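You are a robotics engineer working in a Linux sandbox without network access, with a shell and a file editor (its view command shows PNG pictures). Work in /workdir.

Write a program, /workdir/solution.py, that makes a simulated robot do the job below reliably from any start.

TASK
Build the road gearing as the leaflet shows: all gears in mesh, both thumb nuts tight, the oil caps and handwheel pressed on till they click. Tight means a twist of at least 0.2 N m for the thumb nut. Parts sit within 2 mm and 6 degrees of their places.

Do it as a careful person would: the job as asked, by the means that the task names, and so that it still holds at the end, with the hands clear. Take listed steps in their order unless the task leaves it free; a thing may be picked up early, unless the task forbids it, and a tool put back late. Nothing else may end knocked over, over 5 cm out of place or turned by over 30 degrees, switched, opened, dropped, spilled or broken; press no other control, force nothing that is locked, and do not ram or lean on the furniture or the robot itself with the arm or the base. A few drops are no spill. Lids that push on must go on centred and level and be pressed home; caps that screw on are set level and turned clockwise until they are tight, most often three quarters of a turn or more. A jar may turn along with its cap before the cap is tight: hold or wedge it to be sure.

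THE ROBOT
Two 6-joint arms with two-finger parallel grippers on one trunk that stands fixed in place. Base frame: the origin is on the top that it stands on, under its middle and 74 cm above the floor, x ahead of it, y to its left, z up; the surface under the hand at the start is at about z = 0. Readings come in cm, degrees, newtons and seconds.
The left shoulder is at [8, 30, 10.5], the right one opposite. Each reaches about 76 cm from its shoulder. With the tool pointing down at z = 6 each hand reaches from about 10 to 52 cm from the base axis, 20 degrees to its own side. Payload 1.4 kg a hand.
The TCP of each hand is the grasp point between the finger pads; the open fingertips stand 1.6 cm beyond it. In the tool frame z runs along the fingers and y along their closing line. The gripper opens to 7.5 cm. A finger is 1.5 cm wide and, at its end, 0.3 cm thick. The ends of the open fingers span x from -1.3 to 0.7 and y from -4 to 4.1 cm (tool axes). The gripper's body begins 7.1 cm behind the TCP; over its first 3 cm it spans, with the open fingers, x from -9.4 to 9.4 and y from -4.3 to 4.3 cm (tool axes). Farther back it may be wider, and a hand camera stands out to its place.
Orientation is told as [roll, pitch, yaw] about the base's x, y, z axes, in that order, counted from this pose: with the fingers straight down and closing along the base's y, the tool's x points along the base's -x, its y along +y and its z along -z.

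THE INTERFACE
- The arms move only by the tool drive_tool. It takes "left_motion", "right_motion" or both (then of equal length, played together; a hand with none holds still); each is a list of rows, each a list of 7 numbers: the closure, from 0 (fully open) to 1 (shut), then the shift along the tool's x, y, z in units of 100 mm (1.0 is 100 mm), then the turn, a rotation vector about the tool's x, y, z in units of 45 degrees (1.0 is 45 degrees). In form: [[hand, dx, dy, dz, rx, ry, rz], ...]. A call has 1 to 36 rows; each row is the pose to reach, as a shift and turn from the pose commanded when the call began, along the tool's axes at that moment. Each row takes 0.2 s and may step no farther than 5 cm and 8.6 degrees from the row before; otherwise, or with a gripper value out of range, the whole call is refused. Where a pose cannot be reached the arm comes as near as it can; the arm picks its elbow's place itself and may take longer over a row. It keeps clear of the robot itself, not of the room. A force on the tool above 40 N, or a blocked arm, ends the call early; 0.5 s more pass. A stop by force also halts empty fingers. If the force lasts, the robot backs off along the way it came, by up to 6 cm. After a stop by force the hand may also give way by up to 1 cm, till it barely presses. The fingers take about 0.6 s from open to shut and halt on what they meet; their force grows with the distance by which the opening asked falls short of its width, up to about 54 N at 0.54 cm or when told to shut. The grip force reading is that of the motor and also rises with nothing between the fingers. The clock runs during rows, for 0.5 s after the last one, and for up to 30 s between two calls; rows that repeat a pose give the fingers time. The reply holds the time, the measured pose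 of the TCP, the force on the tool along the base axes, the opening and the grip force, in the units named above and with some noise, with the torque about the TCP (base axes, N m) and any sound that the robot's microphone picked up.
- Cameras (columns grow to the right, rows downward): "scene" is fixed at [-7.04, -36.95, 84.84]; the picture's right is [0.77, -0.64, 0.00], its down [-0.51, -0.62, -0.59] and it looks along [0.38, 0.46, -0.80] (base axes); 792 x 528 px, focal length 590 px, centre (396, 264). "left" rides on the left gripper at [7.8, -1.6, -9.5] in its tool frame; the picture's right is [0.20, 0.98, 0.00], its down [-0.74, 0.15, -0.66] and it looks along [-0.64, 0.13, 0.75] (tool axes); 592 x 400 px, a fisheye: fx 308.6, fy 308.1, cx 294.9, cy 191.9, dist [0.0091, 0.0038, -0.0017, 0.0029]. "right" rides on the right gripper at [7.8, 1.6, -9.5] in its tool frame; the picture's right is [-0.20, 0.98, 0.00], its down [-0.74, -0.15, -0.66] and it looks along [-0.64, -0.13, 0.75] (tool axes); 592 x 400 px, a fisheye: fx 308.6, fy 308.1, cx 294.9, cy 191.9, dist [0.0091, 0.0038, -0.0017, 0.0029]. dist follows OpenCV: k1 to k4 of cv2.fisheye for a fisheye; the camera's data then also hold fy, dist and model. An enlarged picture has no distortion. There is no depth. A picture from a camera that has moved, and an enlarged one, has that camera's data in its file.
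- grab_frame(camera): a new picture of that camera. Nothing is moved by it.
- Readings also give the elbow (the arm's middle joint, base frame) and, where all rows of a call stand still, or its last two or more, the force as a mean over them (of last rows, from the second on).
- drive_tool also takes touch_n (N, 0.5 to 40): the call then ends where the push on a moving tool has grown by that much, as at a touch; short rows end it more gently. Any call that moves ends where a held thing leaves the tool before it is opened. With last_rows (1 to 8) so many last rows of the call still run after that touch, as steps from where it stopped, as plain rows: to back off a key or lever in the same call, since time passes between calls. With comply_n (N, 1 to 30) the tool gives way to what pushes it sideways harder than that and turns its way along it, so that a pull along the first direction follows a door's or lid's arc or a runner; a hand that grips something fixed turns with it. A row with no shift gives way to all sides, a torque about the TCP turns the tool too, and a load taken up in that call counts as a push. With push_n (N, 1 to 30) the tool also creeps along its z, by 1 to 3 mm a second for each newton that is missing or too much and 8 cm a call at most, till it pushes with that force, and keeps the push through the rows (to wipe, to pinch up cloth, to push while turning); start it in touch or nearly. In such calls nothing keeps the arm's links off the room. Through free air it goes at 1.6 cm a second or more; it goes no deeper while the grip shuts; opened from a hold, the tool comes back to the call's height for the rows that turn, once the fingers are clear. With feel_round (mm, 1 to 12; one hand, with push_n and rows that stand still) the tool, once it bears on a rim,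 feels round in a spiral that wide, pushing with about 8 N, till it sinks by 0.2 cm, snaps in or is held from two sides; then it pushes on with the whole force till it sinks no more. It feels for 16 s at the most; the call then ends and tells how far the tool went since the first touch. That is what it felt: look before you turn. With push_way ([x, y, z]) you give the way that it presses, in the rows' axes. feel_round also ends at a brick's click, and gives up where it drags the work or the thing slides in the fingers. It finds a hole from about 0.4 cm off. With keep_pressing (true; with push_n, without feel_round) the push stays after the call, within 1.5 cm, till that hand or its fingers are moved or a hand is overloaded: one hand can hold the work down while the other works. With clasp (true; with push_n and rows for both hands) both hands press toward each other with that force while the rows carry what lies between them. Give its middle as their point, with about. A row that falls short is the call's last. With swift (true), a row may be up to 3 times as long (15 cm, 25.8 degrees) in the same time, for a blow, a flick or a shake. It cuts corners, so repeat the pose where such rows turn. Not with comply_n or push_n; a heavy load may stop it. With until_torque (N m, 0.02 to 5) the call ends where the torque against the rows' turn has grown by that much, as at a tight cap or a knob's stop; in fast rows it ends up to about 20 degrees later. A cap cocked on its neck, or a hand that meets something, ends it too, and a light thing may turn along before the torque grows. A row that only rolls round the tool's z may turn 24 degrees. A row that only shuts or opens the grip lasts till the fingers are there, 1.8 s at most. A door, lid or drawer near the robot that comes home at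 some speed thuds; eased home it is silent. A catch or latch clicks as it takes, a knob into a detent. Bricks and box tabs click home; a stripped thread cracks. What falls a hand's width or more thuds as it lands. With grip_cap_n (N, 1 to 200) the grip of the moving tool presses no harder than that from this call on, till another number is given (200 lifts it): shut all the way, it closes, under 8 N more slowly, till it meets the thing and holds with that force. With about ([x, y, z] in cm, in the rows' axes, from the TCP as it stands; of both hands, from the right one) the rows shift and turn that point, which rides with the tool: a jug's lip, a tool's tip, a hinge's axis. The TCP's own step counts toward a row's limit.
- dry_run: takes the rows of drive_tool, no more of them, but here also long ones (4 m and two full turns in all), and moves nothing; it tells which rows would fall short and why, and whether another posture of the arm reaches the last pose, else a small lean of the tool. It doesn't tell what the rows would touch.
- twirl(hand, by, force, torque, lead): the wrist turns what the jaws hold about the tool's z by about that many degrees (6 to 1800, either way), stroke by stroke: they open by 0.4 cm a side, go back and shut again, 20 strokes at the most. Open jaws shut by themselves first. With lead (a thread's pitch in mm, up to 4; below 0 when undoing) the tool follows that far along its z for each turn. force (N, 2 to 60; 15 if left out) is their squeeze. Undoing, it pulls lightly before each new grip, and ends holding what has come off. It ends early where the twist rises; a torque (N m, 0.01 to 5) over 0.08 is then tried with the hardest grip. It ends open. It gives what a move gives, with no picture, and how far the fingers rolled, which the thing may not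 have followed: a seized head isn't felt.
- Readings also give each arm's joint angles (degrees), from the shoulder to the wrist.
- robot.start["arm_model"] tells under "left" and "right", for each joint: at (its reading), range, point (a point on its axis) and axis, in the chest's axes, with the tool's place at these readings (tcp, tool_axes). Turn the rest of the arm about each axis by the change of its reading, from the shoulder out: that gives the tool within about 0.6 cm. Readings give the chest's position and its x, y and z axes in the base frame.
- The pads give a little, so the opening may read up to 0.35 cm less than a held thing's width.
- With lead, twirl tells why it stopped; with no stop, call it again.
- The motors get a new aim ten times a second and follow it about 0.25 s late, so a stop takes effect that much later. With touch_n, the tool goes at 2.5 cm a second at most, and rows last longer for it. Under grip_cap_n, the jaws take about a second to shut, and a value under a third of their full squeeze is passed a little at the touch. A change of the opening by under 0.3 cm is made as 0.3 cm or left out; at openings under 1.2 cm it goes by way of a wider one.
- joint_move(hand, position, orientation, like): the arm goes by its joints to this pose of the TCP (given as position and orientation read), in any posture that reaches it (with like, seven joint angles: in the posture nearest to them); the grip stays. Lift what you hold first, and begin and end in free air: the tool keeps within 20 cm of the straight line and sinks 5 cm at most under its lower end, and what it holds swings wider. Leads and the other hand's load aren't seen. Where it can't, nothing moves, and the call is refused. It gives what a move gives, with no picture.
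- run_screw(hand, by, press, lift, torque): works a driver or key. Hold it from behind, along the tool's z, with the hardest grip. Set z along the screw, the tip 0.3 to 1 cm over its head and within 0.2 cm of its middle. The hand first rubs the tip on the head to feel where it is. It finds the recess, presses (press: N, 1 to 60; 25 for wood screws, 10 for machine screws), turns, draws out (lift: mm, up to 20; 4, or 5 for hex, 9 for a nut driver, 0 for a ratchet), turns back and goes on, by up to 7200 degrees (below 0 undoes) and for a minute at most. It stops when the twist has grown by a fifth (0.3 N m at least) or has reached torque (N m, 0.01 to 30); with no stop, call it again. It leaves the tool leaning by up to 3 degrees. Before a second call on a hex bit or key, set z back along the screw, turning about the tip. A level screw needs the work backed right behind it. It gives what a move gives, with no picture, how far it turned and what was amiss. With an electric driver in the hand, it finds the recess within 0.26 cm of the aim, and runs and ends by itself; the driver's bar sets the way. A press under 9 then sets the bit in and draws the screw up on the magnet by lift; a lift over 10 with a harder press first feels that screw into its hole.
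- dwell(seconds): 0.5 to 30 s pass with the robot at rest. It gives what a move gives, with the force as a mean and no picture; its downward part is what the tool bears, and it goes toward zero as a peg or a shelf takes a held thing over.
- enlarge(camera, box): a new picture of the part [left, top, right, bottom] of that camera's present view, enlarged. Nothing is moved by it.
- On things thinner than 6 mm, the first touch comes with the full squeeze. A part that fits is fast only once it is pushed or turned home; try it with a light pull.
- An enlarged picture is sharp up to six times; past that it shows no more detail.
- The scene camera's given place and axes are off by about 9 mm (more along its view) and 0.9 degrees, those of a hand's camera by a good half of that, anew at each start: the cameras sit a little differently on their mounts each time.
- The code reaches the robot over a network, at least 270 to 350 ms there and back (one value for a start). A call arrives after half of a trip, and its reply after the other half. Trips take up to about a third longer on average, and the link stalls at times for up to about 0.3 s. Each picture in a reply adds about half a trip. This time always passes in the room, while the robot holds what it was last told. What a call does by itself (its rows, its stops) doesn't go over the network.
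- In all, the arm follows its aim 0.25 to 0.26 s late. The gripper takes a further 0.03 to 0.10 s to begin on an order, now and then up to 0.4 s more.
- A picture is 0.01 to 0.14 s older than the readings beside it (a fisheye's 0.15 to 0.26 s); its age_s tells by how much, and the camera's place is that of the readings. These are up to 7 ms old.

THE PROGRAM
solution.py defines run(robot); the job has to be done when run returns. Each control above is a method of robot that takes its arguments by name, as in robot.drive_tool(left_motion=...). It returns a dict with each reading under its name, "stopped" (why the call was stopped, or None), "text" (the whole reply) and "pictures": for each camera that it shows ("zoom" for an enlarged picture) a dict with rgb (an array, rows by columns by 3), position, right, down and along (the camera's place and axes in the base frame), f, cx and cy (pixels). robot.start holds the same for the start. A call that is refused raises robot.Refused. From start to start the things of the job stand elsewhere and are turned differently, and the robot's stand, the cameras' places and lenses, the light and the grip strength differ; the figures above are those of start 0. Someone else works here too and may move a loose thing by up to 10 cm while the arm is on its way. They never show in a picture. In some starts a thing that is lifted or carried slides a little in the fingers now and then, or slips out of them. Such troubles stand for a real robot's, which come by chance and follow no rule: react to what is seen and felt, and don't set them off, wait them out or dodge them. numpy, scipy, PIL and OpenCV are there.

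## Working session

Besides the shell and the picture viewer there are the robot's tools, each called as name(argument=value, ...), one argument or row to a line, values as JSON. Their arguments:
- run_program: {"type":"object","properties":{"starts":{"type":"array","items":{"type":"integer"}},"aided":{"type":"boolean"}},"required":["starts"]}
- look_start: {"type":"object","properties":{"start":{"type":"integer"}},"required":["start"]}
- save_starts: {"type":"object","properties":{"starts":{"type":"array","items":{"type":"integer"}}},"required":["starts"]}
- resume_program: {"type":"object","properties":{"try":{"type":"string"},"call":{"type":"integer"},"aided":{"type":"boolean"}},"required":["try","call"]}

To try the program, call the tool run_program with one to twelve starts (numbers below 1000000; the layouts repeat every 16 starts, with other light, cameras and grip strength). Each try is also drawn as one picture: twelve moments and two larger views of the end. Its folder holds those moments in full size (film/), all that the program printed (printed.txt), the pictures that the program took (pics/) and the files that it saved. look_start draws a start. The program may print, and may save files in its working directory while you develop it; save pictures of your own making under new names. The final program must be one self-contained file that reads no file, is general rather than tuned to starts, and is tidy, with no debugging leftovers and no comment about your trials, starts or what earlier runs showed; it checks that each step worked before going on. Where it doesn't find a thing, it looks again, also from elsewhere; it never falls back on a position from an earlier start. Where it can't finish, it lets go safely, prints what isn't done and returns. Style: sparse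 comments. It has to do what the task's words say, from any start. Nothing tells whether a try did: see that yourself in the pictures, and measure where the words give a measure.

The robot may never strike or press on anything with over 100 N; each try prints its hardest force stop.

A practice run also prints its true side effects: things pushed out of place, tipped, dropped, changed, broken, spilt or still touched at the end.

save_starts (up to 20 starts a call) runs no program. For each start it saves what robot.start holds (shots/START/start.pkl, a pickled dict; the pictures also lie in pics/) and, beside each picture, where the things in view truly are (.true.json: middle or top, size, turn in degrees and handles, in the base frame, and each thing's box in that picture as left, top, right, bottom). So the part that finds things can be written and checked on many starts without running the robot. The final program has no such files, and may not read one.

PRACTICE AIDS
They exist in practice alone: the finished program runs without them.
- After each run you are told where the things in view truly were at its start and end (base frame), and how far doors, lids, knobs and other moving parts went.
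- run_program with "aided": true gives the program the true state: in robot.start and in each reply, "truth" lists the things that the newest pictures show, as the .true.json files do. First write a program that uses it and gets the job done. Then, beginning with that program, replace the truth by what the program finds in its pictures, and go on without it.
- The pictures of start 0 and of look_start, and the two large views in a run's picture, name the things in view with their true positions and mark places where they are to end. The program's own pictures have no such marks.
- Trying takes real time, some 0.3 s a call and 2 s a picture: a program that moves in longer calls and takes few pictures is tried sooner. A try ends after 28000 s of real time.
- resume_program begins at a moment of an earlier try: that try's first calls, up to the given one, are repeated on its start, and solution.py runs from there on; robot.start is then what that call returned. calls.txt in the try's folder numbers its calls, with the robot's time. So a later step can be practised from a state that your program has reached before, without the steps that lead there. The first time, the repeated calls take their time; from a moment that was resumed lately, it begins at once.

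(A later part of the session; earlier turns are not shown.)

```bash
cd /workdir; cat src/50_arm.py; sed -n 1,200p src/55_plan.py
```

```text
# ---------------------------------------------------------------- an arm

ERROR_SPREAD = np.array([0.02, 0.012, 0.025, 0.045, 0.045, 0.045] + [0.55] * 3 + [0.007] * 3 + [1.8, 1.8, 1.0])
MODEL_NOISE = np.diag([0.1] * 3 + [0.25 * DEG] * 3) ** 2
LAG, CAUTION, UNREACHED = 0.2 * DEG, 0.8, 'out of reach'
STIFFNESS = 100 * np.array([80, 80, 80, 10, 10, 10.0])


class Arm:
    """One arm. Its poses are true ones in the world; error holds the joints' offsets, the camera's and the stand's."""

    def __init__(self, robot, name):
        self.robot, self.name, self.reply = robot, name, robot.start
        model = robot.start['arm_model'][name]
        self.root = pose(p=np.add([*model['point'][0][:2], model['point'][1][2]], [0, 0, robot.start['chest position'][2]]))
        span = np.array(model['range'], float)[[0, 1, 3, 4, 5, 6]] - np.array([0, 0, 0, 0, 90, 0])[:, None]
        span *= np.sign([model['axis'][0][2], 1, 1, 1, 1, 1])[:, None]
        self.low, self.high = span.min(1) * DEG, span.max(1) * DEG
        self.low[2] = max(self.low[2], BEND + 8 * DEG)
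        self.first = View(robot.start['pictures'][name])
        self.lens = inv(self.reading()) @ self.first.read
        self.station = np.eye(4)
        self.error, self.spread = np.zeros(15), np.diag(ERROR_SPREAD ** 2)
        self.sightings, self.mount_seen = [], None
        self.fix = np.eye(4)
        self.command = self.reading()
        self.opening, self.squeeze = FULL_GAP, None
        self.load = self.hold = self.held_gap = None
        self.clicked, self.shunned, self.caution, self.beside = False, [], CAUTION, Solid([])

    def get(self, key):
        return np.array(self.reply[f'{self.name}_{key}'], float)

    def reading(self):
        roll, pitch, yaw = self.get('orientation') * DEG
        return pose(spin(EZ, yaw) @ spin(EY, pitch) @ spin(EX, roll) @ DOWN, self.get('position'))

    def read_joints(self, T):
        return pose_to_joints(inv(self.root) @ T)

    @property
    def q(self):
        return self.read_joints(self.reading())

    @property
    def gap(self):
        return float(self.get('finger_gap'))

    def base(self, error=None):
        return self.station @ self.root @ pose(p=(self.error if error is None else error)[12:])

    def mount(self, error=None):
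        return twist((self.error if error is None else error)[6:12]) @ self.lens

    def forward(self, q, error=None):
        return self.base(error) @ joints_to_pose(q + (self.error if error is None else error)[:6])

    def inverse(self, T):
        return pose_to_joints(inv(self.base()) @ T) - self.error[:6]

    def slack(self, q):
        return np.nan_to_num(np.minimum(q - self.low, self.high - q).min(-1), nan=-1.0)

    @property
    def T(self):
        return self.forward(self.q) @ self.fix

    def strain(self, q, point, force):
        """How far beyond q the soft joints must aim for a point of the tool to push with that force."""
        here = apply(self.forward(q), point)
        return np.stack([(apply(self.forward(q + 1e-5 * d), point) - here) @ force for d in np.eye(6)], -1) / (1e-5 * STIFFNESS)

    def camera_misfit(self, error, q, T):
        return untwist(inv(T) @ self.forward(q, error) @ self.mount(error))

    def calibrate(self):
        q, T, root = (np.array(a) for a in zip(*self.sightings))

        def residuals(e):
            r = (root @ self.camera_misfit(e, q, T)[..., None])[..., 0]
            r = r / np.maximum(1, norm(r) / 4)[:, None] ** 0.5
            seen = [] if self.mount_seen is None else self.mount_seen[1] @ (e[6:12] - self.mount_seen[0])
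            return np.concatenate([r.ravel(), e / ERROR_SPREAD, seen])
        for _ in range(3):
            r = residuals(self.error)
            J = np.stack([(residuals(self.error + 1e-5 * d) - r) / 1e-5 for d in np.eye(15)], 1)
            self.spread = np.linalg.inv(J.T @ J)
            self.error = self.error - self.spread @ J.T @ r

    def sight_fingers(self, views):
        """Learns the camera's place from the open fingers, which stand still while the ground changes."""
        view = copy.copy(views[0])
        view.img, view.T = np.mean([v.img for v in views], 0), self.lens
        view.hidden, view.tensors = np.zeros_like(view.hidden), {}
        z = np.concatenate([np.linspace(1.35, -1.0, 16), np.linspace(-1.35, -3.5, 20)])
        edge = [np.stack([0.6 + 0 * z, FULL_GAP / 2 + finger_thickness(z + dz), z + dz], 1) for dz in (0, 0.01)]
        X = np.concatenate([edge[0], grid([0.55], FULL_GAP / 2 + np.array([0.02, 0.08, 0.14]), [TIP])])
        D = np.concatenate([unit(edge[1] - edge[0]), np.tile(-EY, (3, 1))])
        c = Contour(np.concatenate([X, X * [1, -1, 1]]), np.concatenate([D, D * [-1, 1, -1]]))
        T = search(view, np.eye(4), np.eye(4), c, [1.6, 1.6, 1.6, 0, 0, 0], 4000)
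        fit = refine(view, T, np.eye(4), np.diag(2 * ERROR_SPREAD[6:12]) ** 2, lambda _: c, [3, 2, 1.5], np.eye(4), 0.5)
        if fit.support > 0.7:
            self.mount_seen = untwist(inv(fit.T)), np.linalg.cholesky(np.linalg.inv(fit.cov)).T
        return fit

    def camera_doubt(self, q):
        T = self.forward(q) @ self.mount()
        J = np.stack([self.camera_misfit(self.error + 1e-5 * d, q, T) / 1e-5 for d in np.eye(15)], 1)
        return J @ self.spread @ J.T + MODEL_NOISE

    def picture(self, box=None):
        if box is None:
            view = View(self.robot.grab_frame(camera=self.name)['pictures'][self.name], self)
        else:
            view = View(self.robot.enlarge(camera=self.name, box=[int(round(b)) for b in box])['pictures']['zoom'], self)
        view.q = self.read_joints(view.read @ inv(self.lens))
        view.T = self.forward(view.q) @ self.fix @ self.mount()
        return view

    def zoom(self, centre, radius):
        """An enlarged picture of a ball in the world, or None where it is out of view."""
        view = self.first
        view.T = self.T @ self.mount()
        size = np.array([view.w, view.h])
        uv, half = view.project(centre), np.clip(radius * view.scale(centre), 40, view.h / 2 - 1)
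        if not view.inside(uv, 3):
            return None
        uv = np.clip(uv, half, size - half)
        return self.picture([*(uv - half), *(uv + half)])

    def shade(self, view):
        """Marks as hidden what the hand and its load cover in one of its own views."""
        tool = view.T @ inv(self.mount())
        for X in [*hand_hulls(self.gap), *(self.load.kind.solid.at(self.hold).corners() if self.load else ())]:
            view.paint(view.hidden, apply(tool, X), 0.012 * view.f[0])
        return view

    def localise(self, view):
        """Corrects the view and the arm's pose by the bed plate, if enough of it shows. Gives the doubt that is left."""
        doubt = 2 * self.camera_doubt(view.q)
        vague = np.sqrt(np.trace(doubt[3:, 3:])) > 2.1 * DEG
        believed, view.T = view.T, self.forward(view.q) @ self.mount()
        rough = find_bed(view, [0, 0], 22, yaws(3, 13, -12)) if vague else None
        fit = sight_bed(view, doubt, [40, 25, 14, 7, 4, 2.5, 2] if vague else [12, 6, 3.5, 2.5, 2], np.eye(4) if rough is None else rough)
        log('  bed', fit.count, fit.support)
        if fit.count < (200 if vague else 20) or fit.support < (0.7 if vague else 0.5 if fit.count < 50 else 0.35):
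            view.T = believed
            return doubt
        if fit.count > 140 and all(np.abs(view.q - s[0]).max() > 6 * DEG for s in self.sightings):
            self.sightings.append((view.q, fit.T, np.linalg.cholesky(np.linalg.inv(MODEL_NOISE + 4 * fit.cov)).T))
            self.calibrate()
        self.seen_at(view, fit.T)
        return 4 * fit.cov

    def seen_at(self, view, T):
        view.T, self.fix = T, inv(self.forward(view.q)) @ T @ inv(self.mount())

    def rows(self, poses):
        steps = untwist(inv(self.command) @ np.array(poses))
        wide = np.flatnonzero(norm(steps[:, 3:]) > 165 * DEG)
        return [[float(x) for x in (1 - self.opening / FULL_GAP, *(s[:3] / 10), *(s[3:] / (45 * DEG)))]
                for s in (steps[:wide[0]] if len(wide) else steps)]

    def drive(self, poses, **options):
        """Plays poses (as the robot reads them), one a row. Returns why it stopped, or None."""
        poses = list(poses)
        if self.squeeze is not None:
            options['grip_cap_n'] = self.squeeze
        while poses:
            rows = self.rows(poses[:36])
            self.reply = self.robot.drive_tool(**{f'{self.name}_motion': rows}, **options)
            self.command, poses = poses[len(rows) - 1], poses[len(rows):]
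            self.clicked |= any(sound in str(self.reply.get('heard')) for sound in ('snap', 'click'))
            stopped = self.reply['stopped'] or (UNREACHED if UNREACHED in self.reply['text'] else None)
            if stopped:
                log('  stopped:', stopped[:150], self.get('contact_force'))
                self.command = self.reading()
            if stopped == UNREACHED:
                self.caution = min(self.caution + 0.4, 2.0)
            if self.load and self.gap < self.held_gap - 0.5:
                raise Trouble(f'the {self.load.kind.name} slipped out of the fingers')
            if stopped:
                return stopped
        return None

    def play(self, path, pace=3.5, rest=1, **options):
        """Follows a dense path of joint readings, easing in and out; pace is in cm a row."""
        poses = self.root @ joints_to_pose(path)
        hops = untwist(inv(poses[:-1]) @ poses[1:])
        effort = np.maximum(norm(hops[:, :3]) / pace, norm(hops[:, 3:]) / min(7.5 * DEG, pace * 4 * DEG))
        length = np.concatenate([[0], np.cumsum(effort + 1e-9)])
        n = int(np.ceil(length[-1])) + (2 if length[-1] > 1.5 else 0)
        speed = np.minimum(np.minimum(np.arange(1, n + 1), np.arange(n, 0, -1)) / 2, 1)
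        marks = np.cumsum(speed) / speed.sum() * length[-1]
        q = np.stack([np.interp(marks, length, path[:, j]) for j in range(6)], 1)
        poses = list(self.root @ joints_to_pose(q))
        return self.drive(poses + poses[-1:] * rest, **options)

    def follow(self, path, pace, learn=0.45, **options):
        """Plays a path a little ahead of the joints' friction, and learns from where a free move comes to rest."""
        lead = LAG * np.clip(np.diff(path, axis=0) / np.abs(np.diff(path, axis=0)).max(1, initial=1e-9)[:, None] * 12, -1, 1)
        stopped = self.play(np.vstack([self.read_joints(self.command), path[1:] + lead]), pace, **options)
        if learn and not stopped:
            felt = self.root @ joints_to_pose(self.q + lead[-1])
            self.command = self.command @ twist(learn * untwist(inv(self.command) @ felt))
        return stopped

    def travel(self, stops, pace=3.5):
        """Goes by joints through the given joint readings."""
        self.fix = np.eye(4)
        stopped = self.follow(joint_path([self.q, *stops]), pace)
        if stopped:
            raise Trouble(f'the {self.name} arm was stopped: {stopped}')

    def trace(self, poses, pace=1.5, **options):
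        """Goes through true poses that lie close together."""
        path = self.inverse(np.array(poses) @ inv(self.fix))
        if self.slack(path).min() < 0:
            raise Trouble(f'the {self.name} arm is at its limit')
        return self.follow(path, pace, **options)

    def move(self, *stops, pace=1.5, **options):
        """Goes in straight lines through true poses."""
        return self.trace(line([self.T, *stops]), pace, **options)

    def lift(self, by):
        """Goes straight up, as far as the joints allow."""
        poses = shifted(self.T, np.linspace(0, by, 24)[:, None] * EZ)
        poses = poses[np.cumprod(self.slack(self.inverse(poses @ inv(self.fix))) > 0) > 0]
        if len(poses) > 1:
            self.trace(poses, 1.0, learn=0)

    def sink(self, T, pace, **options):
        """Goes plumb down to T, without righting what it is off to the side."""
        return self.trace(line([shifted(T, max((self.T - T)[2, 3], 0.1) * EZ), T]), pace, **options)

    def approach(self, T, points, within=0.06, tries=3):
        """Comes down on T till points of the tool are where they belong, with the joints lagging as they will farther down."""
        for _ in range(tries):
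            stopped = self.move(shifted(T, 0.6 * EZ), learn=0) or self.sink(T, 0.5, learn=0.75)
            if stopped:
                self.shunned.append(self.inverse(T))
                raise Trouble(f'the {self.name} arm was stopped: {stopped}')
            if np.max(norm((apply(self.T, points) - apply(T, points)) * [1, 1, 0.3])) < within:
                break

    def lean(self, q, point, forces):
        """Aims beyond the joint readings q, so that a point of the tool pushes down with these forces in turn."""
        return self.drive([self.root @ joints_to_pose(q + self.strain(q, point, -f * EZ)) for f in forces])

    def grip(self, opening, squeeze=None):
        self.opening, self.squeeze = float(np.clip(opening, 0, FULL_GAP)), squeeze or self.squeeze
        return self.drive([self.command] * 2)


def joint_path(stops, step=1.5 * DEG):
    path = [np.array(stops[:1])]
    for a, b in zip(stops, stops[1:]):
        path.append(np.linspace(a, b, int(np.abs(b - a).max() / step) + 2)[1:])
    return np.concatenate(path)


def line(stops, step=0.4):
    poses = [stops[0]]
    for a, b in zip(stops, stops[1:]):
        d = untwist(inv(a) @ b)
        poses += list(a @ twist(np.linspace(0, d, int(max(norm(d[:3]), 12 * norm(d[3:])) / step) + 2)[1:]))
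    return np.array(poses)


# ---------------------------------------------------------------- planning

PAD = np.array([0.02, 0.0, 1.0])
SPINS = pose(spin(EZ, around(24)))
FINGER_GUARD = np.array([[-0.6, 0, 0, 0.8], [-3.4, 0.6, -2.8, 0.9], [0.1, 0.5, -2.6, 0.9], [-5.2, 0.9, -5.3, 1.5], [0, 1.4, -5.6, 1.2],
                         [-8.7, 1.9, -6.3, 0.6]])
BODY_GUARD = np.array([[-7.7, 3.1, -7.8, 1], [-0.9, 2.7, -7.8, 1.4], [-7.4, 0.7, -8.3, 2.5], [-4.4, 0.5, -8.4, 3.3], [-5, 0, -16.6, 3]])
LENS_GUARD = np.array([[9.3, 1.4, -11.4, 0.5], [8.5, 2.3, -11.2, 0.9]])
FOOT_GUARD = np.array([0.85, 7.75, 4.8])


@dataclass(eq=False)
class Part:
    kind: object
    T: np.ndarray
    seat: object = None
    sure: bool = False
    tumbled: bool = False
    moves: int = 0

    @property
    def centre(self):
        return apply(self.T, self.kind.middle)


@dataclass(eq=False)
class Seat:
    """A part's place: its foot begins to engage at the height entry and comes to rest at z."""
    kind: object
    y: float
    z: float
    entry: float
    part: Part = None
    done: bool = False
    presses: int = 0

    @property
    def T(self):
        return pose(p=[0, self.y, self.z])


@dataclass
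class Grasps:
    """Tool poses in a part's frame, with the width held, a cost and the pitch in degrees for each."""
    G: np.ndarray
    width: np.ndarray
    cost: np.ndarray
    pitch: np.ndarray


@functools.cache
def grasps_of(kind):
    rows = []
    if kind is BRIDGE:
        for y, yaw, pitch, back in itertools.product((0.5, 3.0, -2.0), (90, -90), range(-30, 31, 6), (-0.5, -0.1, 0.3, 0.5)):
            R = tool_pose([0, 0, 0], yaw * DEG, pitch * DEG)[:3, :3]
            rows.append((pose(R, [0, y, 0.45] - R @ (PAD + back * EZ)), 2.4, abs(y - 0.5) / 2 + 2 * back + 1, pitch))
    else:
        for (k, z), pitch, back in itertools.product(enumerate(kind.grips), np.arange(-90, 91, 6), (0, 0.22, 0.42)):
            R = tool_pose([0, 0, 0], 0, pitch * DEG)[:3, :3]
            rows.append((pose(R, z * EZ - R @ (PAD + back * EZ)), kind.width(z), 0.7 * k + 2 * back, pitch))
    fits = [(kind.solid.distance(apply(G, balls(w + 0.7)[:, :3])) - balls(w + 0.7)[:, 3]).min() > 0.12 for G, w, *_ in rows]
    return Grasps(*(np.array(column) for column in zip(*itertools.compress(rows, fits))))


@functools.cache
def sized_balls(gap):
    return hand_balls(gap)


def balls(gap):
    return sized_balls(round(float(gap), 1))


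def to_segment(P, a, b):
    a, b = np.asarray(a, float)[..., None, :], np.asarray(b, float)[..., None, :]
    t = np.clip(((P - a) * (b - a)).sum(-1) / ((b - a) ** 2).sum(-1), 0, 1)
    return norm(P - a - t[..., None] * (b - a))


def to_box(P, half):
    return norm(np.maximum(np.abs(P) - half, 0))


def self_room(arm, q, gap):
    """How far the joint readings q keep the hand beyond the margin that the robot keeps to its own body."""
    half = np.concatenate([FINGER_GUARD + [0, gap / 2, 0, 0], BODY_GUARD])
    hand = np.concatenate([half, half * [1, -1, 1, 1], LENS_GUARD * [1, np.sign(arm.lens[1, 3]), 1, 1]])
    root, r, rooms = arm.root[:3, 3], np.append(hand[:, 3], np.full(8, 4.7)), []
    for Q, allowance in ((q, 0.0), (q + arm.error[:6], 0.5)):
        limbs, P = limb_points(Q), apply(joints_to_pose(Q), hand[:, :3])
        own = np.min([to_box(P + root[2] * EZ, FOOT_GUARD) - 3.2, to_box(P @ spin(EZ, Q[:, 0]) - EX, [0.6, 3.8, 0.6]) - 2.3,
                      to_segment(P, (SHOULDER + 0.4) * ring(Q[:, 0]), limbs[:, 2]) - 4.4], 0)
        P = np.concatenate([P, limbs[:, 2:]], 1) + root
        other = P - root * [1, -1, 0]
        rest = np.min([to_box(other, FOOT_GUARD) - 3.2, corner_distance(norm(other[..., :2]) - 4.1, np.abs(other[..., 2] - root[2]) - 0.6) - 2.3,
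                       corner_distance(norm(P[..., :2]) - 5.1, P[..., 2] - 5.6),
                       to_segment(P, [0.3, 0, 8.7], [-17, 0, 70]) - 3.4], 0)
        rooms += [d.min(1) + allowance for d in (own - hand[:, 3], rest - r, norm(P[:, -8:, :2]) - 8.6)]
    return np.min(rooms, 0) - arm.caution


def room(arm, q, solid, gap, laden=False):
    """Spare room of the arm (and its load) at joint readings q; more is asked far from the pads."""
    hand = balls(gap)
    if laden and arm.load:
        hand = np.concatenate([hand, np.pad(apply(arm.hold, arm.load.kind.skin), ((0, 0), (0, 1)))])
    need = hand[:, 3] + 0.08 + 0.07 * norm(hand[:, :3] - PAD) * (hand[:, 3] > 0)
    spare = (solid.distance(apply(arm.forward(q), hand[:, :3]), 8.5) - need).min(1)
    limbs = apply(arm.base(), limb_points(q + arm.error[:6]))
    return np.minimum(spare, solid.distance(limbs, 9.0).min(1) - 5.5)


def stand_solid(arm):
    """The arm's column, its foot plate and the mast."""
    x, y, z = arm.root[:3, 3]
    mast = Solid([drum(5.4, 0, 4), drum(4.6, 4, 10), rod(np.array([1, 0, 5.0]), np.array([-16, 0, 70.0]), 2.8, 0), slab([-12, 0, 68], [4, 6, 4])])
    return (Solid([drum(4.6, -z, 2), slab([0, 0, 0.2 - z], [3.9, 10.2, 0.2])]) + mast.at(pose(p=[-x, -y, -z]))).at(arm.base())


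def rod(a, b, radius, beyond):
    return pose(aligning(EZ, unit(b - a)), (a + b) / 2), np.array([radius, radius, norm(b - a) / 2 + beyond, radius])


def arm_solid(arm, q=None):
    q = arm.q if q is None else q
    true = q + arm.error[:6]
    limbs, bend = limb_points(true), true[1] + true[2]
    crook = limbs[2] + 6 * (np.sin(bend) * EZ - np.cos(bend) * ring(true[0]))
    shoulder, elbow, crook, wrist, hand = apply(arm.base(), [SHOULDER * ring(true[0]), limbs[2], crook, limbs[7], limbs[9]])
    return (Solid([rod(shoulder, elbow, 4.6, 3), rod(elbow, crook, 5.8, 3.8), rod(crook, wrist, 5, 3.5), rod(wrist, hand, 5, 3)])
            + Solid([slab([-4.4, 0, -11.5], [5.6, 5.5, 7]), slab([-2.2, 0, -1.5], [3.2, 4.6, 3.2]),
                     slab([5, 0, -11], [5.5, 3.5, 3])]).at(arm.forward(q)))


def reach_costs(arm, poses, solid, gaps, lifts, give=0.0):
    """For each tool pose, a cost (inf if it can't be) of standing there and at the given lifts above it."""
    cost, solid = np.zeros(len(poses)), solid + arm.beside
    for level, lift in enumerate(lifts):
        alive = np.flatnonzero(cost < np.inf)
        q = arm.inverse(pose(p=np.multiply.outer(np.broadcast_to(lift, len(poses))[alive], EZ)) @ poses[alive])
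        slack = arm.slack(q)
        for bad in arm.shunned:
            slack[np.abs(q - bad).max(1) < 9 * DEG] = 0
        stretch = np.clip(1 - q[:, 2] / (70 * DEG), 0, 1)
        cost[alive] += np.where(slack > 3.5 * DEG, np.clip(1 - slack / (14 * DEG), 0, 1) * 0.8 + 0.5 * stretch, np.inf)
        alive, q = alive[slack > 3.5 * DEG], q[slack > 3.5 * DEG]
        for gap in np.unique(gaps[alive]):
            pick = gaps[alive] == gap
            own, spare = self_room(arm, q[pick], gap) + 2 * give, room(arm, q[pick], solid, gap)
            cost[alive[pick]] += np.where((own > 0) & (spare > 0), np.clip(1 - own / 3, 0, 1) * 1.5
                                          + np.clip(1 - spare / (0.8 if level else 0.4), 0, 1), np.inf)
    return cost


def find_route(arm, goal, solid, margin=1.3):
    """Joint readings to pass on a clear way to goal, or None. Near its ends the way may be as narrow as they are."""
    ends, gap = np.array([arm.q, goal]), max(arm.gap, arm.opening)
    at_ends, own_at_ends, corners = room(arm, ends, solid, gap, True), self_room(arm, ends, gap), [[0, 0, 1.6], [8, 0, -10], [-9, 0, -8]]

    def clear(Q, ease):
        P = apply(arm.forward(Q), corners)
        away = np.stack([norm(P - end).max(1) for end in apply(arm.forward(ends), corners)], 1)
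        need = np.minimum((at_ends - 0.15 + 0.2 * ease * away).min(1), margin * ease ** 0.5)
        own = np.minimum((own_at_ends - 0.3 + 0.15 * ease * away).min(1), 2.0 * ease ** 0.5)
        return (self_room(arm, Q, gap) > own) & (room(arm, Q, solid, gap, True) > need)

    T, rng = arm.forward(ends), np.random.default_rng(0)
    lifted = [arm.inverse(S) for d in (3, 7) for S in (shifted(T, d * EZ), T @ pose(p=-d * EZ))]
    stops = [Q - angle * DEG * np.eye(6)[1] for Q in [ends] + lifted for angle in ((10, 22, 36) if Q is ends else (0, 16))]
    share, spread = rng.uniform(-0.3, 1.3, (500, 1)).clip(0, 1), rng.uniform(0.3, 1.3, (500, 1))
    strewn = ends[0] + share * (goal - ends[0]) + spread * rng.normal([0, -14, -8, 0, 0, 0], [14, 14, 14, 25, 22, 25], (500, 6)) * DEG
    for count, ease in ((0, 1.0), (200, 1.0), (500, 0.25)):
        nodes = np.concatenate(stops + [strewn[:count]])
        nodes = nodes[arm.slack(nodes) > DEG]
        nodes = np.concatenate([ends, nodes[clear(nodes, ease)]])
        lengths, passed = (np.abs(nodes[:, None] - nodes) * [1.5, 2, 1.5, 1, 1, 1]).max(2) + 0.1, set()
        for _ in range(400):
            before, route = dijkstra(lengths, indices=1, return_predecessors=True)[1], [0]
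            while before[route[-1]] >= 0:
                route.append(before[route[-1]])
            if len(route) == 1:
                break
            for a, b in zip(route, route[1:]):
                path = joint_path(nodes[[a, b]], 2 * DEG)[1:]
                if (a, b) not in passed and not (clear(path[::4], ease).all() and clear(path, ease).all()):
                    lengths[a, b] = lengths[b, a] = np.inf
                    break
                passed.add((a, b))
            else:
                return list(nodes[route[1:]])
    return None
```

```bash
cd /workdir; cat src/25_solid.py | sed -n 1,96p; cat src/59_stray.py; cat exp/full.py exp/devlib.py | head -120
```

```text
# ---------------------------------------------------------------- solids

def slab(middle, half, corner=0.0):
    """An upright box with rounded corners, as a row of a Solid."""
    return pose(p=middle), np.array([*half, corner], float)


def drum(radius, low, high, x=0.0, y=0.0):
    return slab([x, y, (low + high) / 2], [radius, radius, (high - low) / 2], radius)


class Solid:
    """A union of slabs."""

    def __init__(self, slabs):
        self.slabs = list(slabs)
        self.T = np.array([s[0] for s in self.slabs]).reshape(-1, 4, 4)
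        self.size = np.array([s[1] for s in self.slabs]).reshape(-1, 4)

    def __add__(self, other):
        return Solid(self.slabs + other.slabs)

    def at(self, T):
        return Solid(zip(T @ self.T, self.size))

    def widened(self, by):
        return Solid(zip(self.T, np.maximum(self.size + by * np.array([1, 1, 0, 1]), 0)))

    def corners(self):
        for T, (x, y, z, r) in zip(self.T, self.size):
            n = ring(around(12) + 0.26)
            rim = np.sign(n) * [x - r, y - r, 0] + 1.03 * r * n
            yield apply(T, np.concatenate([rim - z * EZ, rim + z * EZ]))

    def distance(self, X, far=6.0):
        """Signed distance of the points X, up to far."""
        P = np.asarray(X, np.float32).reshape(-1, 3).T.copy()
        out = np.full(P.shape[1], far, np.float32)
        reach = (np.abs(self.T[:, :3, :3]) @ self.size[:, :3, None])[..., 0] + far
        low, high = self.T[:, :3, 3] - reach, self.T[:, :3, 3] + reach
        for k in np.flatnonzero((low < P.max(1)).all(1) & (high > P.min(1)).all(1)):
            near = np.flatnonzero((P[2] < high[k, 2]) & (P[1] > low[k, 1]) & (P[1] < high[k, 1])
                                  & (P[0] > low[k, 0]) & (P[0] < high[k, 0]))
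            T, (x, y, z, r) = self.T[k].astype(np.float32), self.size[k].astype(np.float32)
            a, b, c = np.abs(T[:3, :3].T @ (P[:, near] - T[:3, 3:]))
            out[near] = np.minimum(out[near], corner_distance(corner_distance(a - x + r, b - y + r) - r, c - z))
        return out.reshape(np.shape(X)[:-1])


def corner_distance(a, b):
    return np.sqrt(np.maximum(a, 0) ** 2 + np.maximum(b, 0) ** 2) + np.minimum(np.maximum(a, b), 0)


# ---------------------------------------------------------------- the hand, in the tool frame

FULL_GAP, TIP, FRONT = 7.5, 1.6, 0.63


def finger_back(z):
    return np.interp(z, [-5.4, -4.8, -3.7, -2, 0, TIP], [-9.6, -7.5, -5.6, -3.7, -1.9, -0.55])


def finger_thickness(z):
    return np.interp(z, [-4.8, -3.5, -1.18, 1.5], [2.25, 1.75, 0.772, 0.29])


def in_fingers(X, gap, margin):
    x, y, z = X[..., 0], np.abs(X[..., 1]) - gap / 2, X[..., 2]
    return ((z < TIP + margin) & (x < FRONT + margin) & (x > finger_back(z) - margin)
            & ((y > -margin) | (z < -6.3)) & (y < finger_thickness(z) + margin))


def hand_hulls(gap):
    """Convex pieces that cover what the hand's camera sees of the hand."""
    for side in (-1, 1):
        for levels in ((TIP, -1.2), (-1.2, -3.7), (-3.7, -5.4, -6.6)):
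            yield np.array([[x, side * (gap / 2 + t), z] for z in levels
                            for x in (FRONT, finger_back(z)) for t in (0, finger_thickness(z))])
    yield grid([-9.6, 1.0], np.linspace(-6.5, 6.5, 5), [-6.3, -9.0])


def hand_balls(gap):
    """Rows of x, y, z and radius that fill the fingers, the gripper's body and the camera."""
    balls = []
    for z in (1.45, 1.0, 0.5, 0.0, -0.6, -1.3, -2.1, -3.0, -4.0, -5.0, -6.0):
        r = finger_thickness(z) / 2
        a, b = finger_back(z + 0.7 * r) + r, FRONT - r
        xs = np.linspace(a, b, int((b - a) / max(0.45, 1.4 * r)) + 2)
        balls.append(grid(xs, [-gap / 2 - r, gap / 2 + r], [z], [r]))
    balls.append(grid(np.linspace(-8.4, -0.6, 5), np.linspace(-3.2, 3.2, 4), [-7.9], [1.4]))
    balls.append(grid([-4.4], [0], [-11.5, -14, -17], [3.6]))
    balls.append(grid([1, 3, 5], [0], [-11.5], [1.6]))
    balls.append(grid([8.3], [-1.3, 1.3], [-10.2], [2.0]))
    return np.concatenate(balls)


# ---------------------------------------------------------------- parts in any posture

def all_postures(kind, n=220):
    """Poses round the origin with the part's axis pointing every way."""
    k = np.arange(n // 2 + 1 if kind.two_ended else n + 1)
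    return pose(spin(EZ, 2.4 * k) @ spin(EY, np.arccos(1 - 2 * k / n))) @ pose(p=-kind.middle)


@functools.cache
def resting_tilts(kind):
    """The tilts of its axis at which a part can rest on a level top."""
    r, low, high = np.array(kind.drums).T
    weight, tilts = r ** 2 * (high - low), np.arange(-1, 182) * DEG
    rim = np.concatenate([kind.outline, np.stack([r, low], 1), np.stack([r, high], 1)]) - [0, weight @ (low + high) / 2 / weight.sum()]
    height = (np.outer(np.abs(np.sin(tilts)), rim[:, 0]) - np.outer(np.cos(tilts), rim[:, 1])).max(1)
    return np.array([tilts[k] for k in range(1, 182) if height[k] <= height[max(k - 8, 0):k + 9].min()])


def unrest(kind, T):
    """How far a part's tilt is beyond the nearest one at which it can rest."""
    off = np.arccos(T[..., 2, 2].clip(-1, 1))[..., None] - resting_tilts(kind)
    return np.take_along_axis(off, np.abs(off).argmin(-1)[..., None], -1)[..., 0]


def may_topple(kind, T):
    """Whether a part that is let go at T may end in another posture."""
    if kind is BRIDGE:
        return False
    return abs(unrest(kind, T)) > 3 * DEG or apply(T, kind.skin)[:, 2].min() > 0.2 or kind in (NUT, WHEEL) and lies(kind, T)


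def come_to_rest(kind, T):
    """The pose tipped about the part's middle to the nearest tilt at which it can rest."""
    level = spin(EZ, heading(T[..., :3, 2]))
    R = level @ spin(EY, -unrest(kind, T)) @ np.swapaxes(level, -1, -2) @ T[..., :3, :3]
    return pose(R, apply(T, kind.middle)) @ pose(p=-kind.middle)


def on_level(kind, T, level=0.0):
    """The pose that a part settles to from T on a level top."""
    T = come_to_rest(kind, T)
    return shifted(T, (level - apply(T, kind.skin)[:, 2].min()) * EZ)


def overturned(kind, T):
    """The part's pose with its other end up and its widest stretch in the same place."""
    _, low, high = max(kind.drums)
    return T @ pose(spin(EX, np.pi), (low + high) * EZ)


def distinct(kind, scored, apart, angle, n):
    """The best n of some (score, pose) pairs that differ in place or posture."""
    kept = []
    for score, T in sorted(scored, key=lambda s: -s[0]):
        if len(kept) < n and all(norm(apply(T - S, kind.middle)) > apart or angle_between(T[:3, 2], S[:3, 2]) > angle for _, S in kept):
            kept.append((score, T))
    return kept


class Clue:
    """What one view tells of where a part of some kind is."""

    def __init__(self, bench, view, kind, target, reach):
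        self.view, self.kind, self.blocked = view, kind, bench.blocker(view)
        self.chart = chart = bench.chart(view, target, reach + kind.extent + 3, 0.1)
        colour = np.max([chart.shows[c] * (0.4 if c == 'bright' else 1) for c in kind.colours], 0)
        alike = sum((p.kind.solid.at(p.T) for p in bench.parts if set(p.kind.colours) & set(kind.colours)), bench.marks)
        colour = np.where(chart.stamp(alike, 0.2), 0.5 * colour, colour)
        self.colour = np.float32(np.where(view.shows(view.project(chart.P)), colour, 0.3))
        self.usual = {k: np.mean([len(outline_of(k, view)(T).X) for T in shifted(all_postures(kind, 8), target)]) + 1 for k in (kind, kind.blurred)}

    def colour_at(self, X, blur=0.0):
        return self.view.sample(self.chart.behind(X), cv2.GaussianBlur(self.colour, (0, 0), blur / self.chart.step) if blur else self.colour)

    def merits(self, kind, poses, blur, blocked=None):
        """For each of some similar poses: the edges that it explains, and how much more of the part's colour lies inside it than round it."""
        T = poses[len(poses) // 2]
        c = outline_of(kind, self.view, blocked)(T)
        if len(c.X) < 8:
            return np.zeros(len(poses))
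        some = np.argsort(scatter(len(c.X))[:, 0])[:60 if len(poses) > 1 else None]
        X, D = c.X[some], c.D[some]
        edges = edge_scores(self.view, poses, Contour(X, D), blur * self.view.scale(T[:3, 3]))
        ray = unit(X - apply(inv(T), self.view.T[:3, 3]))
        beside = X + np.array([-1, 1])[:, None, None] * max(1.5 * blur, 0.2) * unit(np.cross(D, ray))
        covered = (kind.solid.distance(beside[:, :, None] + np.linspace(-2, 2, 17)[:, None] * kind.radius * ray[:, None], 0.1) < 0.05).any(2)
        weight = np.where(covered, 1 / max(covered.sum(), 1), -1 / max((~covered).sum(), 1))
        return (edges - 0.15) * (len(c.X) / self.usual[kind]) ** 0.7 + 0.6 * self.colour_at(apply(poses, beside.reshape(-1, 3))) @ weight.ravel()


class Hunt:
    """The search for a part, however it lies, in several views of a place. Homes are poses in which it sits in a hole or on a pin."""

    def __init__(self, bench, views, kind, target, reach, homes=()):
        self.kind, self.target, self.reach, self.ground = kind, target, reach, bench.ground()
        self.homes = [T for T in homes if np.abs(T[:2, 3] - target[:2]).max() < reach
                      and all(p.kind is not kind or norm(p.centre - apply(T, kind.middle)) > 1 for p in bench.parts)]
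        self.clues = [Clue(bench, view, kind, target, reach) for view in views]

    def oddness(self, poses):
        """How unlikely poses are, as the part would sink into the ground, float over it or topple."""
        X = apply(poses, self.kind.skin[1:])
        gaps = self.ground.distance(X, 2.0)
        propped = ((gaps < 0.45) & (X[..., 2] - X[..., 2].min(-1, keepdims=True) > gaps + 0.5)).any(-1)
        toppling = np.where(propped, 0.3, 1) * np.minimum(np.abs(unrest(self.kind, poses)) / (20 * DEG), 1)
        rare = np.abs(poses[..., 2, 2]) > 0.5 if self.kind is CAP else (poses[..., 2, 2] < -0.5) & bool(self.kind.wheels)
        odd = np.maximum(np.abs(gaps.min(-1) - 0.1) - 0.45, 0) + 0.15 * toppling + 0.08 * rare
        return np.min([odd] + [np.maximum(norm(apply(poses - T, self.kind.skin)).mean(-1) - 0.5, 0) for T in self.homes], 0)

    def rough_poses(self):
        """Poses within reach of the target in which the part rests on the ground and matches all clues."""
        kind, target, step = self.kind, self.target, float(np.clip(self.kind.extent / 8, 0.22, 0.36))
        across, up = np.arange(-self.reach - kind.extent - 1, self.reach + kind.extent + 1, step), np.arange(-5, 18, step)
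        P = grid(target[0] + across, target[1] + across, up)
        gap, strides = self.ground.distance(P, kind.extent + 1), [len(across) * len(up), len(up), 1]
        centres = np.flatnonzero((gap < kind.extent + 0.4) & (P[:, 2] > 0.2) & (P[:, 2] < 13) & (np.abs(P - target)[:, :2].max(1) < self.reach))
        colour = sum(clue.colour_at(P[centres], 0.5 * kind.radius) for clue in self.clues)
        centres, found = centres[np.argsort(9 * (gap[centres] < -0.7) - colour)[:4000]], []
        for T in all_postures(kind):
            least = gap[centres[:, None] + np.round(apply(T, kind.skin[1:]) / step).astype(int) @ strides].min(1)
            poses = shifted(T, P[centres[(least > -0.5) & (least < 0.6)][:400]])
            if len(poses) > 1:
                merits = np.mean([clue.merits(kind.blurred, poses, 0.8 * step) for clue in self.clues], 0) - 0.2 * abs(unrest(kind, T))
                found += [(merits[k], poses[k]) for k in np.argsort(-merits)[:2]]
        return [T for _, T in distinct(kind, found, 0.8, 25 * DEG, 24)]

    def polished(self, T, at_rest=False):
        """The pose near T that matches all clues best, with its merit."""
        kind = self.kind
        for size in (0.45, 0.3, 0.2, 0.13):
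            d = scatter(201)[:, :6] * size * np.array([1, 1, 1, 1 / kind.extent, 1 / kind.extent, 0])
            poses = T @ pose(p=kind.middle) @ twist(d) @ pose(p=-kind.middle)
            poses = come_to_rest(kind, poses) if at_rest else poses
            blur = max(0.5 * size, 0.2 * bool(kind.wheels))
            merits = np.mean([clue.merits(kind.blurred, poses, blur, clue.blocked) for clue in self.clues], 0) - self.oddness(poses)
            T = poses[merits.argmax()]
        return merits.max(), T

    def fitted(self, merit, T):
        """Fits the part to all views in turn, as each may be a little off in where it was taken from."""
        doubt, merits = np.array([0.3, 0.3, 0.3, 0.15, 0.15, 0.15]), []
        for clue in self.clues * 2:
            T = locate(clue.view, self.kind, T, [0.45, 0.45, 0.2, 0, 0, 0], doubt, clue.blocked, effort=600).T
            doubt = np.maximum(0.7 * doubt, [0.15, 0.15, 0.1, 0.05, 0.05, 0.05])
            merits.append(clue.merits(self.kind, T[None], 0.04, clue.blocked)[0])
        return np.mean(merits[len(self.clues):]) - self.oddness(T) + 0.5 * merit, T

    def findings(self, hints=()):
        """Poses with their merits, the best first; hints are poses to try besides."""
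        kind, rough = self.kind, self.rough_poses()
        found = distinct(kind, map(self.polished, rough + self.homes), 0.5, 20 * DEG, 6)
        found += [self.polished(T, True) for T in [T for T in rough if abs(T[2, 2]) < 0.25 and abs(unrest(kind, T)) < 15 * DEG][:3]]
        found += [self.polished(overturned(kind, T)) for _, T in found[:2] if not kind.two_ended]
        found += [(self.polished(T)[0], T) for T in hints]
        return sorted(itertools.starmap(self.fitted, found), key=lambda f: -f[0])

    def settled(self, T):
        """The pose made exact where the part is at home or rests on a level top. With it, whether it is."""
        kind = self.kind
        for home in self.homes:
            if np.abs(T[2, 2] * home[2, 2]) > 0.98 and norm(apply(T - home, kind.middle)) < 0.6:
                return home, True
        for level in (0.0, 2.0, PLATE[2]):
            R = on_level(kind, T, level)
            borne = self.ground.distance(apply(R, kind.skin), 1.0).min() < 0.15
            if borne and norm(apply(R - T, kind.skin)).mean() < 0.3 + 0.25 * (level == 0) and abs(unrest(kind, T)) < 12 * DEG:
                return R, True
        return shifted(T, max(-apply(T, kind.skin)[:, 2].min(), 0) * EZ), False
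def inventory(job): log('PARTS', [(p.kind.name, p.centre.round(1).tolist(), 'lies' if lies(p.kind, p.T) else '') for p in job.parts if not p.seat], 'missing', [k.name for k in job.missing()])
_complete = Job.complete
def complete(self, seat):
    k = self.seats.index(seat); checkpoint(self, k)
    if k == 0: inventory(self)
    _complete(self, seat)
Job.complete = complete
def run(robot):
    robot = Counted(robot)
    try:
        if robot.start.get('t', 0) > 5:
            job = restore(robot, open('/workdir/resume.txt').read().strip()); robot.n = job.calls
            robot.start = dict(pickle.load(open(os.path.dirname(open('/workdir/resume.txt').read().strip()) + '/start.pkl', 'rb')))
            pickle.dump(robot.start, open('start.pkl', 'wb'))
        else:
            job = Job(robot); pickle.dump({k: v for k, v in robot.start.items()}, open('start.pkl', 'wb'))
        JOB[0] = job
        job.build(); checkpoint(job, 'end')
        log('END', 'ALL DONE' if all(s.done for s in job.seats) else 'NOT DONE', 't', robot.t, 'calls', robot.n)
    except Exception: log(traceback.format_exc())
    save(); signal.setitimer(signal.ITIMER_REAL, 0)
import pickle, time, os, traceback, signal, threading
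BORN, LAST, LIMIT = time.time(), [time.time()], [4500]
class Overdue(BaseException): pass
def watchdog(*a):
    if time.time() - LAST[0] > 400 or time.time() - BORN > LIMIT[0]:
        log('WATCHDOG', ''.join(traceback.format_stack(a[1])[-8:])); save(); os._exit(3)
def guard():
    try: signal.signal(signal.SIGALRM, watchdog); signal.setitimer(signal.ITIMER_REAL, 10, 10)
    except ValueError:
        import sys; me = threading.get_ident()
        def loop():
            while True: time.sleep(10); watchdog(0, sys._current_frames()[me])
        threading.Thread(target=loop, daemon=True).start()
LOG, JOB = [], [None]
def log(*a):
    if a[0] == 'TROUBLE': a = (*a, [f'{f.name}:{f.lineno}' for f in traceback.extract_tb(a[1].__traceback__)][1:])
    with open('log.txt', 'a') as f: print(*[(np.round(np.asarray(x, float), 2) + 0).tolist() if isinstance(x, (np.ndarray, float, np.floating)) or isinstance(x, list) and x and isinstance(x[0], float) else x for x in a], file=f)
def note(tag, v, kind=None, fit=None):
    if tag in ('identify',): return
    job = JOB[0]; arm = v.arm; d = dict(tag=tag, f=v.f, c=v.c, k=v.k, T=v.T, read=v.read, q=getattr(v, 'q', None), kind=kind and kind.name, fit=fit and fit.T, score=fit and fit.score, call=job and job.robot.n)
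    same = next((e for e in LOG[-8:] if e.get('id') == id(v) and e['sum'] == float(v.img[::9, ::9].sum())), None)
    d.update(id=id(v), sum=float(v.img[::9, ::9].sum()), rgb=same['rgb'] if same else cv2.imencode('.jpg', v.img.astype(np.uint8), [1, 95, cv2.IMWRITE_JPEG_SAMPLING_FACTOR, cv2.IMWRITE_JPEG_SAMPLING_FACTOR_444])[1])
    if arm: d.update(h=arm.name, gap=arm.gap, tool=arm.T, mount=arm.mount(), lens=arm.lens, hold=arm.hold, load=arm.load and arm.load.kind.name)
    if job: d.update(parts=[(p.kind.name, p.T, bool(p.seat)) for p in job.parts])
    LOG.append(d)
    if tag != 'guess': log('   #%d' % (len(LOG) - 1), tag)
def save():
    pickle.dump(LOG, open('log.pkl', 'wb'))
class Counted:
    def __init__(self, robot, n=0): guard(); self.r, self.n, self.start, self.Refused, self.t, self.last = robot, n, robot.start, robot.Refused, 0, None
    def __getattr__(self, name):
        f = getattr(self.r, name)
        def call(**k):
            self.n += 1; LAST[0] = time.time(); out = f(**k); LAST[0] = time.time(); self.t = out.get('t', self.t); self.last = out
            if out.get('heard'): log('   HEARD', out['heard'], 'call', self.n)
            return out
        return call
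KINDS_BY_NAME = {k.name: k for k in KIT}
class Pk(pickle.Pickler):
    def persistent_id(self, o):
        if isinstance(o, Counted): return 'robot'
        if isinstance(o, (Turned, Bridge)): return 'kind:' + o.name
        if isinstance(o, type) and globals().get(o.__name__) is o: return 'cls:' + o.__name__
        if isinstance(o, np.ndarray) and o.ndim == 3 and o.size > 500000: return 'cells' if o.dtype == float else 'img:%d:%d' % o.shape[:2]
def checkpoint(job, name):
    job.charted = None
    for a in job.arms: a.reply = {k: v for k, v in a.reply.items() if k != 'pictures'}
    job.calls = job.robot.n
    Pk(open(f'state_{name}.pkl', 'wb')).dump(job); log('CHECKPOINT', name, 'call', job.robot.n, 't', job.robot.t, 'real', round(time.time() - BORN))
def restore(robot, path):
    class Up(pickle.Unpickler):
        def persistent_load(self, p):
            if p == 'cells': m = np.arange(-256, 257) * .25; return np.stack([*np.meshgrid(m, m), np.zeros((513, 513))], -1)
            if p[:4] == 'img:': return np.zeros((*map(int, p.split(':')[1:]), 3), np.float32)
            return robot if p == 'robot' else KINDS_BY_NAME[p[5:]] if p[:5] == 'kind:' else globals()[p[4:]]
    job = Up(open(path, 'rb')).load()
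    for a in job.arms: a.__dict__.setdefault('caution', CAUTION)
    [job.__dict__.setdefault(k, v) for k, v in dict(refuted=[], homes={}, combed={}, charted=None).items()]; job.__dict__.setdefault('block', np.eye(4))
    return job
```

```bash
cd /workdir; grep -n -vE "^ +(#|bed|sight|guess|found|bridge)" runs/025_start14/log.txt | cut -c1-210 | sed -n 18,95p
```

```text
167:sweep [10.75, -12.75, 0.0] ['oil cap']
170:sweep [9.75, 2.25, 0.0] ['oil cap']
173:CHECKPOINT 0 call 118 t 245.5 real 177
174:PARTS [('stub axle', [9.0, -29.6, 3.6], ''), ('stub axle', [9.0, -25.4, 3.6], ''), ('stub axle', [9.0, -21.2, 3.7], ''), ('pillar', [3.0, -28.9, 4.6], ''), ('pillar', [3.0, -21.9, 4.6], ''), ('bearing bridg
176:  look [0.64] [-0.17, 0.16, -0.07]
177:RESCUE 0.0 pinion shaft opening 2.4 width 1.8
178:RELAY pinion shaft 8.14 right cost 0.9 from [-13.71, -2.57, 1.42] to [-18.25, -8.64, 2.24] slant [20.41, 19.76] t 253.2
180:  look [0.63] [-0.2, 0.01, 0.0]
181:  descent [0.0, 0.04, 0.15] F [1.0, 0.0, 0.4]
182:  gap 1.72 of 1.8 force 27.7 [0.0, 0.4, 1.0]
184:  hold 0.6 foot [0.3, -0.02, 0.06] turn [0.26, -0.4, -0.42]
185:  stopped: stopped in row 7 (right hand): the force on the tool changed by as much as was asked; the commanded pose now lies on the row's line, as far along as t [0.9, 0.0, -0.7]
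186:  lower [-0.01, -0.02, -0.1] F [0.9, 0.0, -0.7] M [-0.04, 0.03, 0.03]
188:  look [0.46] [0.05, -0.17, -0.02]
189:MOUNT pinion shaft 8.14 right cost 6.46 from [-21.96, -10.19, 1.39] to [0.0, 8.14, 2.06] slant [40.49, 60.0] t 294.8
191:  look [0.62] [0.15, 0.1, 0.22]
192:  descent [0.12, -0.08, -0.1] F [-0.1, 0.4, 0.5]
193:  gap 1.1 of 1.2 force 28.2 [0.8, -1.7, 0.8]
194:TROUBLE there is no clear way for the right arm  ['advance:2506', 'insert:2532', 'go:1774']
195:TROUBLE there is no clear way for the right arm  ['put_away:2419', 'set_down:2406', 'go:1774']
197:  hold 0.6 foot [0.25, 0.02, 0.08] turn [-5.07, 0.45, 2.8]
198:  stopped: stopped in row 2 (right hand): the arm was blocked (forearm on something outside); the commanded pose is now the measured one [0.3, 0.2, -1.9]
199:TROUBLE the right arm was stopped: stopped in row 2 (right hand): the arm was blocked (forearm on something outside); the commanded pose is now the measured one  ['put_away:2419', 'set_down:2409', 'approach
200:  stopped: stopped in row 2 (right hand): the arm was blocked; the commanded pose is now the measured one [-0.2, -0.1, -0.8]
201:TROUBLE the right arm was stopped: stopped in row 2 (right hand): the arm was blocked; the commanded pose is now the measured one  ['put_away:2419', 'set_down:2406', 'go:1775', 'travel:961']
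203:  hold 0.62 foot [0.01, 0.03, -0.02] turn [-0.72, -0.04, 0.24]
204:  lower [-0.25, 0.06, -0.02] F [0.0, -0.2, 0.2] M [-0.06, 0.04, 0.07]
205:MOUNT pinion shaft 8.14 left cost 0.46 from [-13.25, -12.94, 4.08] to [0.0, 8.14, 2.06] slant [12.0, 12.0] t 349.6
207:  look [0.62] [-0.34, -0.18, 0.08]
208:  descent [-0.02, 0.13, -0.29] F [0.1, 0.2, 0.6]
209:  gap 1.12 of 1.2 force 26.1 [0.6, 0.4, -0.5]
214:  hold 0.58 foot [0.04, 0.01, -0.03] turn [0.9, 0.3, -4.08]
218:  at [[0.05, 0.03, 0.05]]
219:  lower [0.18, -0.13, 0.07] F [-0.1, -0.8, 2.2] M [0.01, 0.03, -0.01]
221:  hold 0.6 foot [0.0, -0.01, -0.01] turn [0.06, -0.05, -0.08]
226:  placed [0.0, 0.01, 0.05] tilt 0.59 0.6
227:CHECKPOINT 1 call 193 t 404.9 real 299
228:MOUNT stub axle 3.04 right cost 0.24 from [9.04, -29.62, 3.65] to [0.0, 3.04, 2.0] slant [12.0, 12.0] t 404.9
230:  look [0.58] [-0.15, -0.28, -0.08]
231:  descent [-0.14, 0.1, 0.03] F [0.7, -0.7, 0.2]
232:  gap 1.1 of 1.2 force 25.9 [1.2, -0.5, -0.2]
237:  hold 0.62 foot [0.0, 0.04, 0.06] turn [-0.33, -0.63, 0.07]
241:  at [[-0.16, 0.04, -0.05]]
245:  at [[0.04, -0.01, 0.24]]
246:  lower [0.01, 0.04, -0.02] F [0.7, 1.1, 1.3] M [-0.02, -0.01, -0.02]
248:  hold 0.6 foot [-0.09, 0.01, 0.06] turn [-0.15, -0.38, 0.03]
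253:  placed [0.1, 0.02, -0.02] tilt 0.72 0.58
254:CHECKPOINT 2 call 227 t 464.8 real 340
255:MOUNT stub axle -2.05 right cost 0.12 from [9.04, -25.42, 3.65] to [0.0, -2.05, 2.0] slant [6.0, 6.0] t 464.8
257:  look [0.6] [-0.13, -0.37, -0.11]
258:  descent [0.16, -0.03, -0.03] F [1.0, -0.4, -0.4]
259:  gap 1.1 of 1.2 force 26.9 [-0.6, -0.2, 0.1]
264:  hold 0.61 foot [0.2, 0.0, 0.05] turn [0.07, -0.11, -0.01]
268:  at [[-0.14, -0.02, -0.08]]
272:  at [[-0.03, 0.01, -0.07]]
273:  lower [0.01, 0.03, 0.04] F [0.0, -0.2, 2.4] M [-0.01, -0.01, 0.01]
275:  hold 0.61 foot [-0.01, -0.01, -0.01] turn [0.15, -0.21, -0.02]
280:  placed [0.01, 0.04, 0.06] tilt 0.12 0.61
281:CHECKPOINT 3 call 259 t 517.9 real 380
282:MOUNT stub axle -7.15 right cost 0.06 from [9.04, -21.22, 3.65] to [0.0, -7.15, 2.0] slant [6.0, 6.0] t 517.9
284:  look [0.63] [-0.1, -0.39, -0.1]
285:  descent [-0.06, 0.03, 0.15] F [-0.2, 0.2, 0.1]
286:  gap 1.1 of 1.2 force 28.3 [-0.1, 0.4, 0.8]
287:DROP stub axle row 5 share 0.88 at [8.98, -21.6, 7.04]
288:TROUBLE the stub axle slipped out of the fingers  ['advance:2503', 'fetch:2893', 'fetch:2318', 'lift:979', 'trace:968', 'follow:950', 'play:945', 'drive:2862']
306:EXAMINE stub axle [8.83, -21.68, 2.56] found 0.93 [8.93, -21.61, 3.65] tilt 0.11 True
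307:MOUNT stub axle -7.15 right cost 0.06 from [8.93, -21.61, 3.65] to [0.0, -7.15, 2.0] slant [5.89, 6.0] t 561.5
309:  look [0.19] [-0.69, -0.55, -0.03]
310:TROUBLE the stub axle is not where it was  ['advance:2503', 'fetch:2893', 'fetch:2291', 'recheck:2004']
326:EXAMINE stub axle [8.93, -21.61, 2.56] nothing 0.95
342:EXAMINE stub axle [10.47, -25.53, 2.21] nothing 0.89
355:EXAMINE stub axle [0.0, -10.0, 3.17] nothing 0.24
368:EXAMINE stub axle [0.0, 0.0, 3.17] nothing 0.57
381:EXAMINE stub axle [-11.27, -41.71, 0.55] nothing 0.56
394:EXAMINE stub axle [0.0, 10.0, 4.97] nothing 0.25
395:sweep [5.75, -33.25, 0.0] ['stub axle', 'oil cap']
397:sweep [11.5, -13.5, 0.0] ['stub axle', 'oil cap']
419:EXAMINE stub axle [32.6, -32.78, 0.5] nothing -0.17
```

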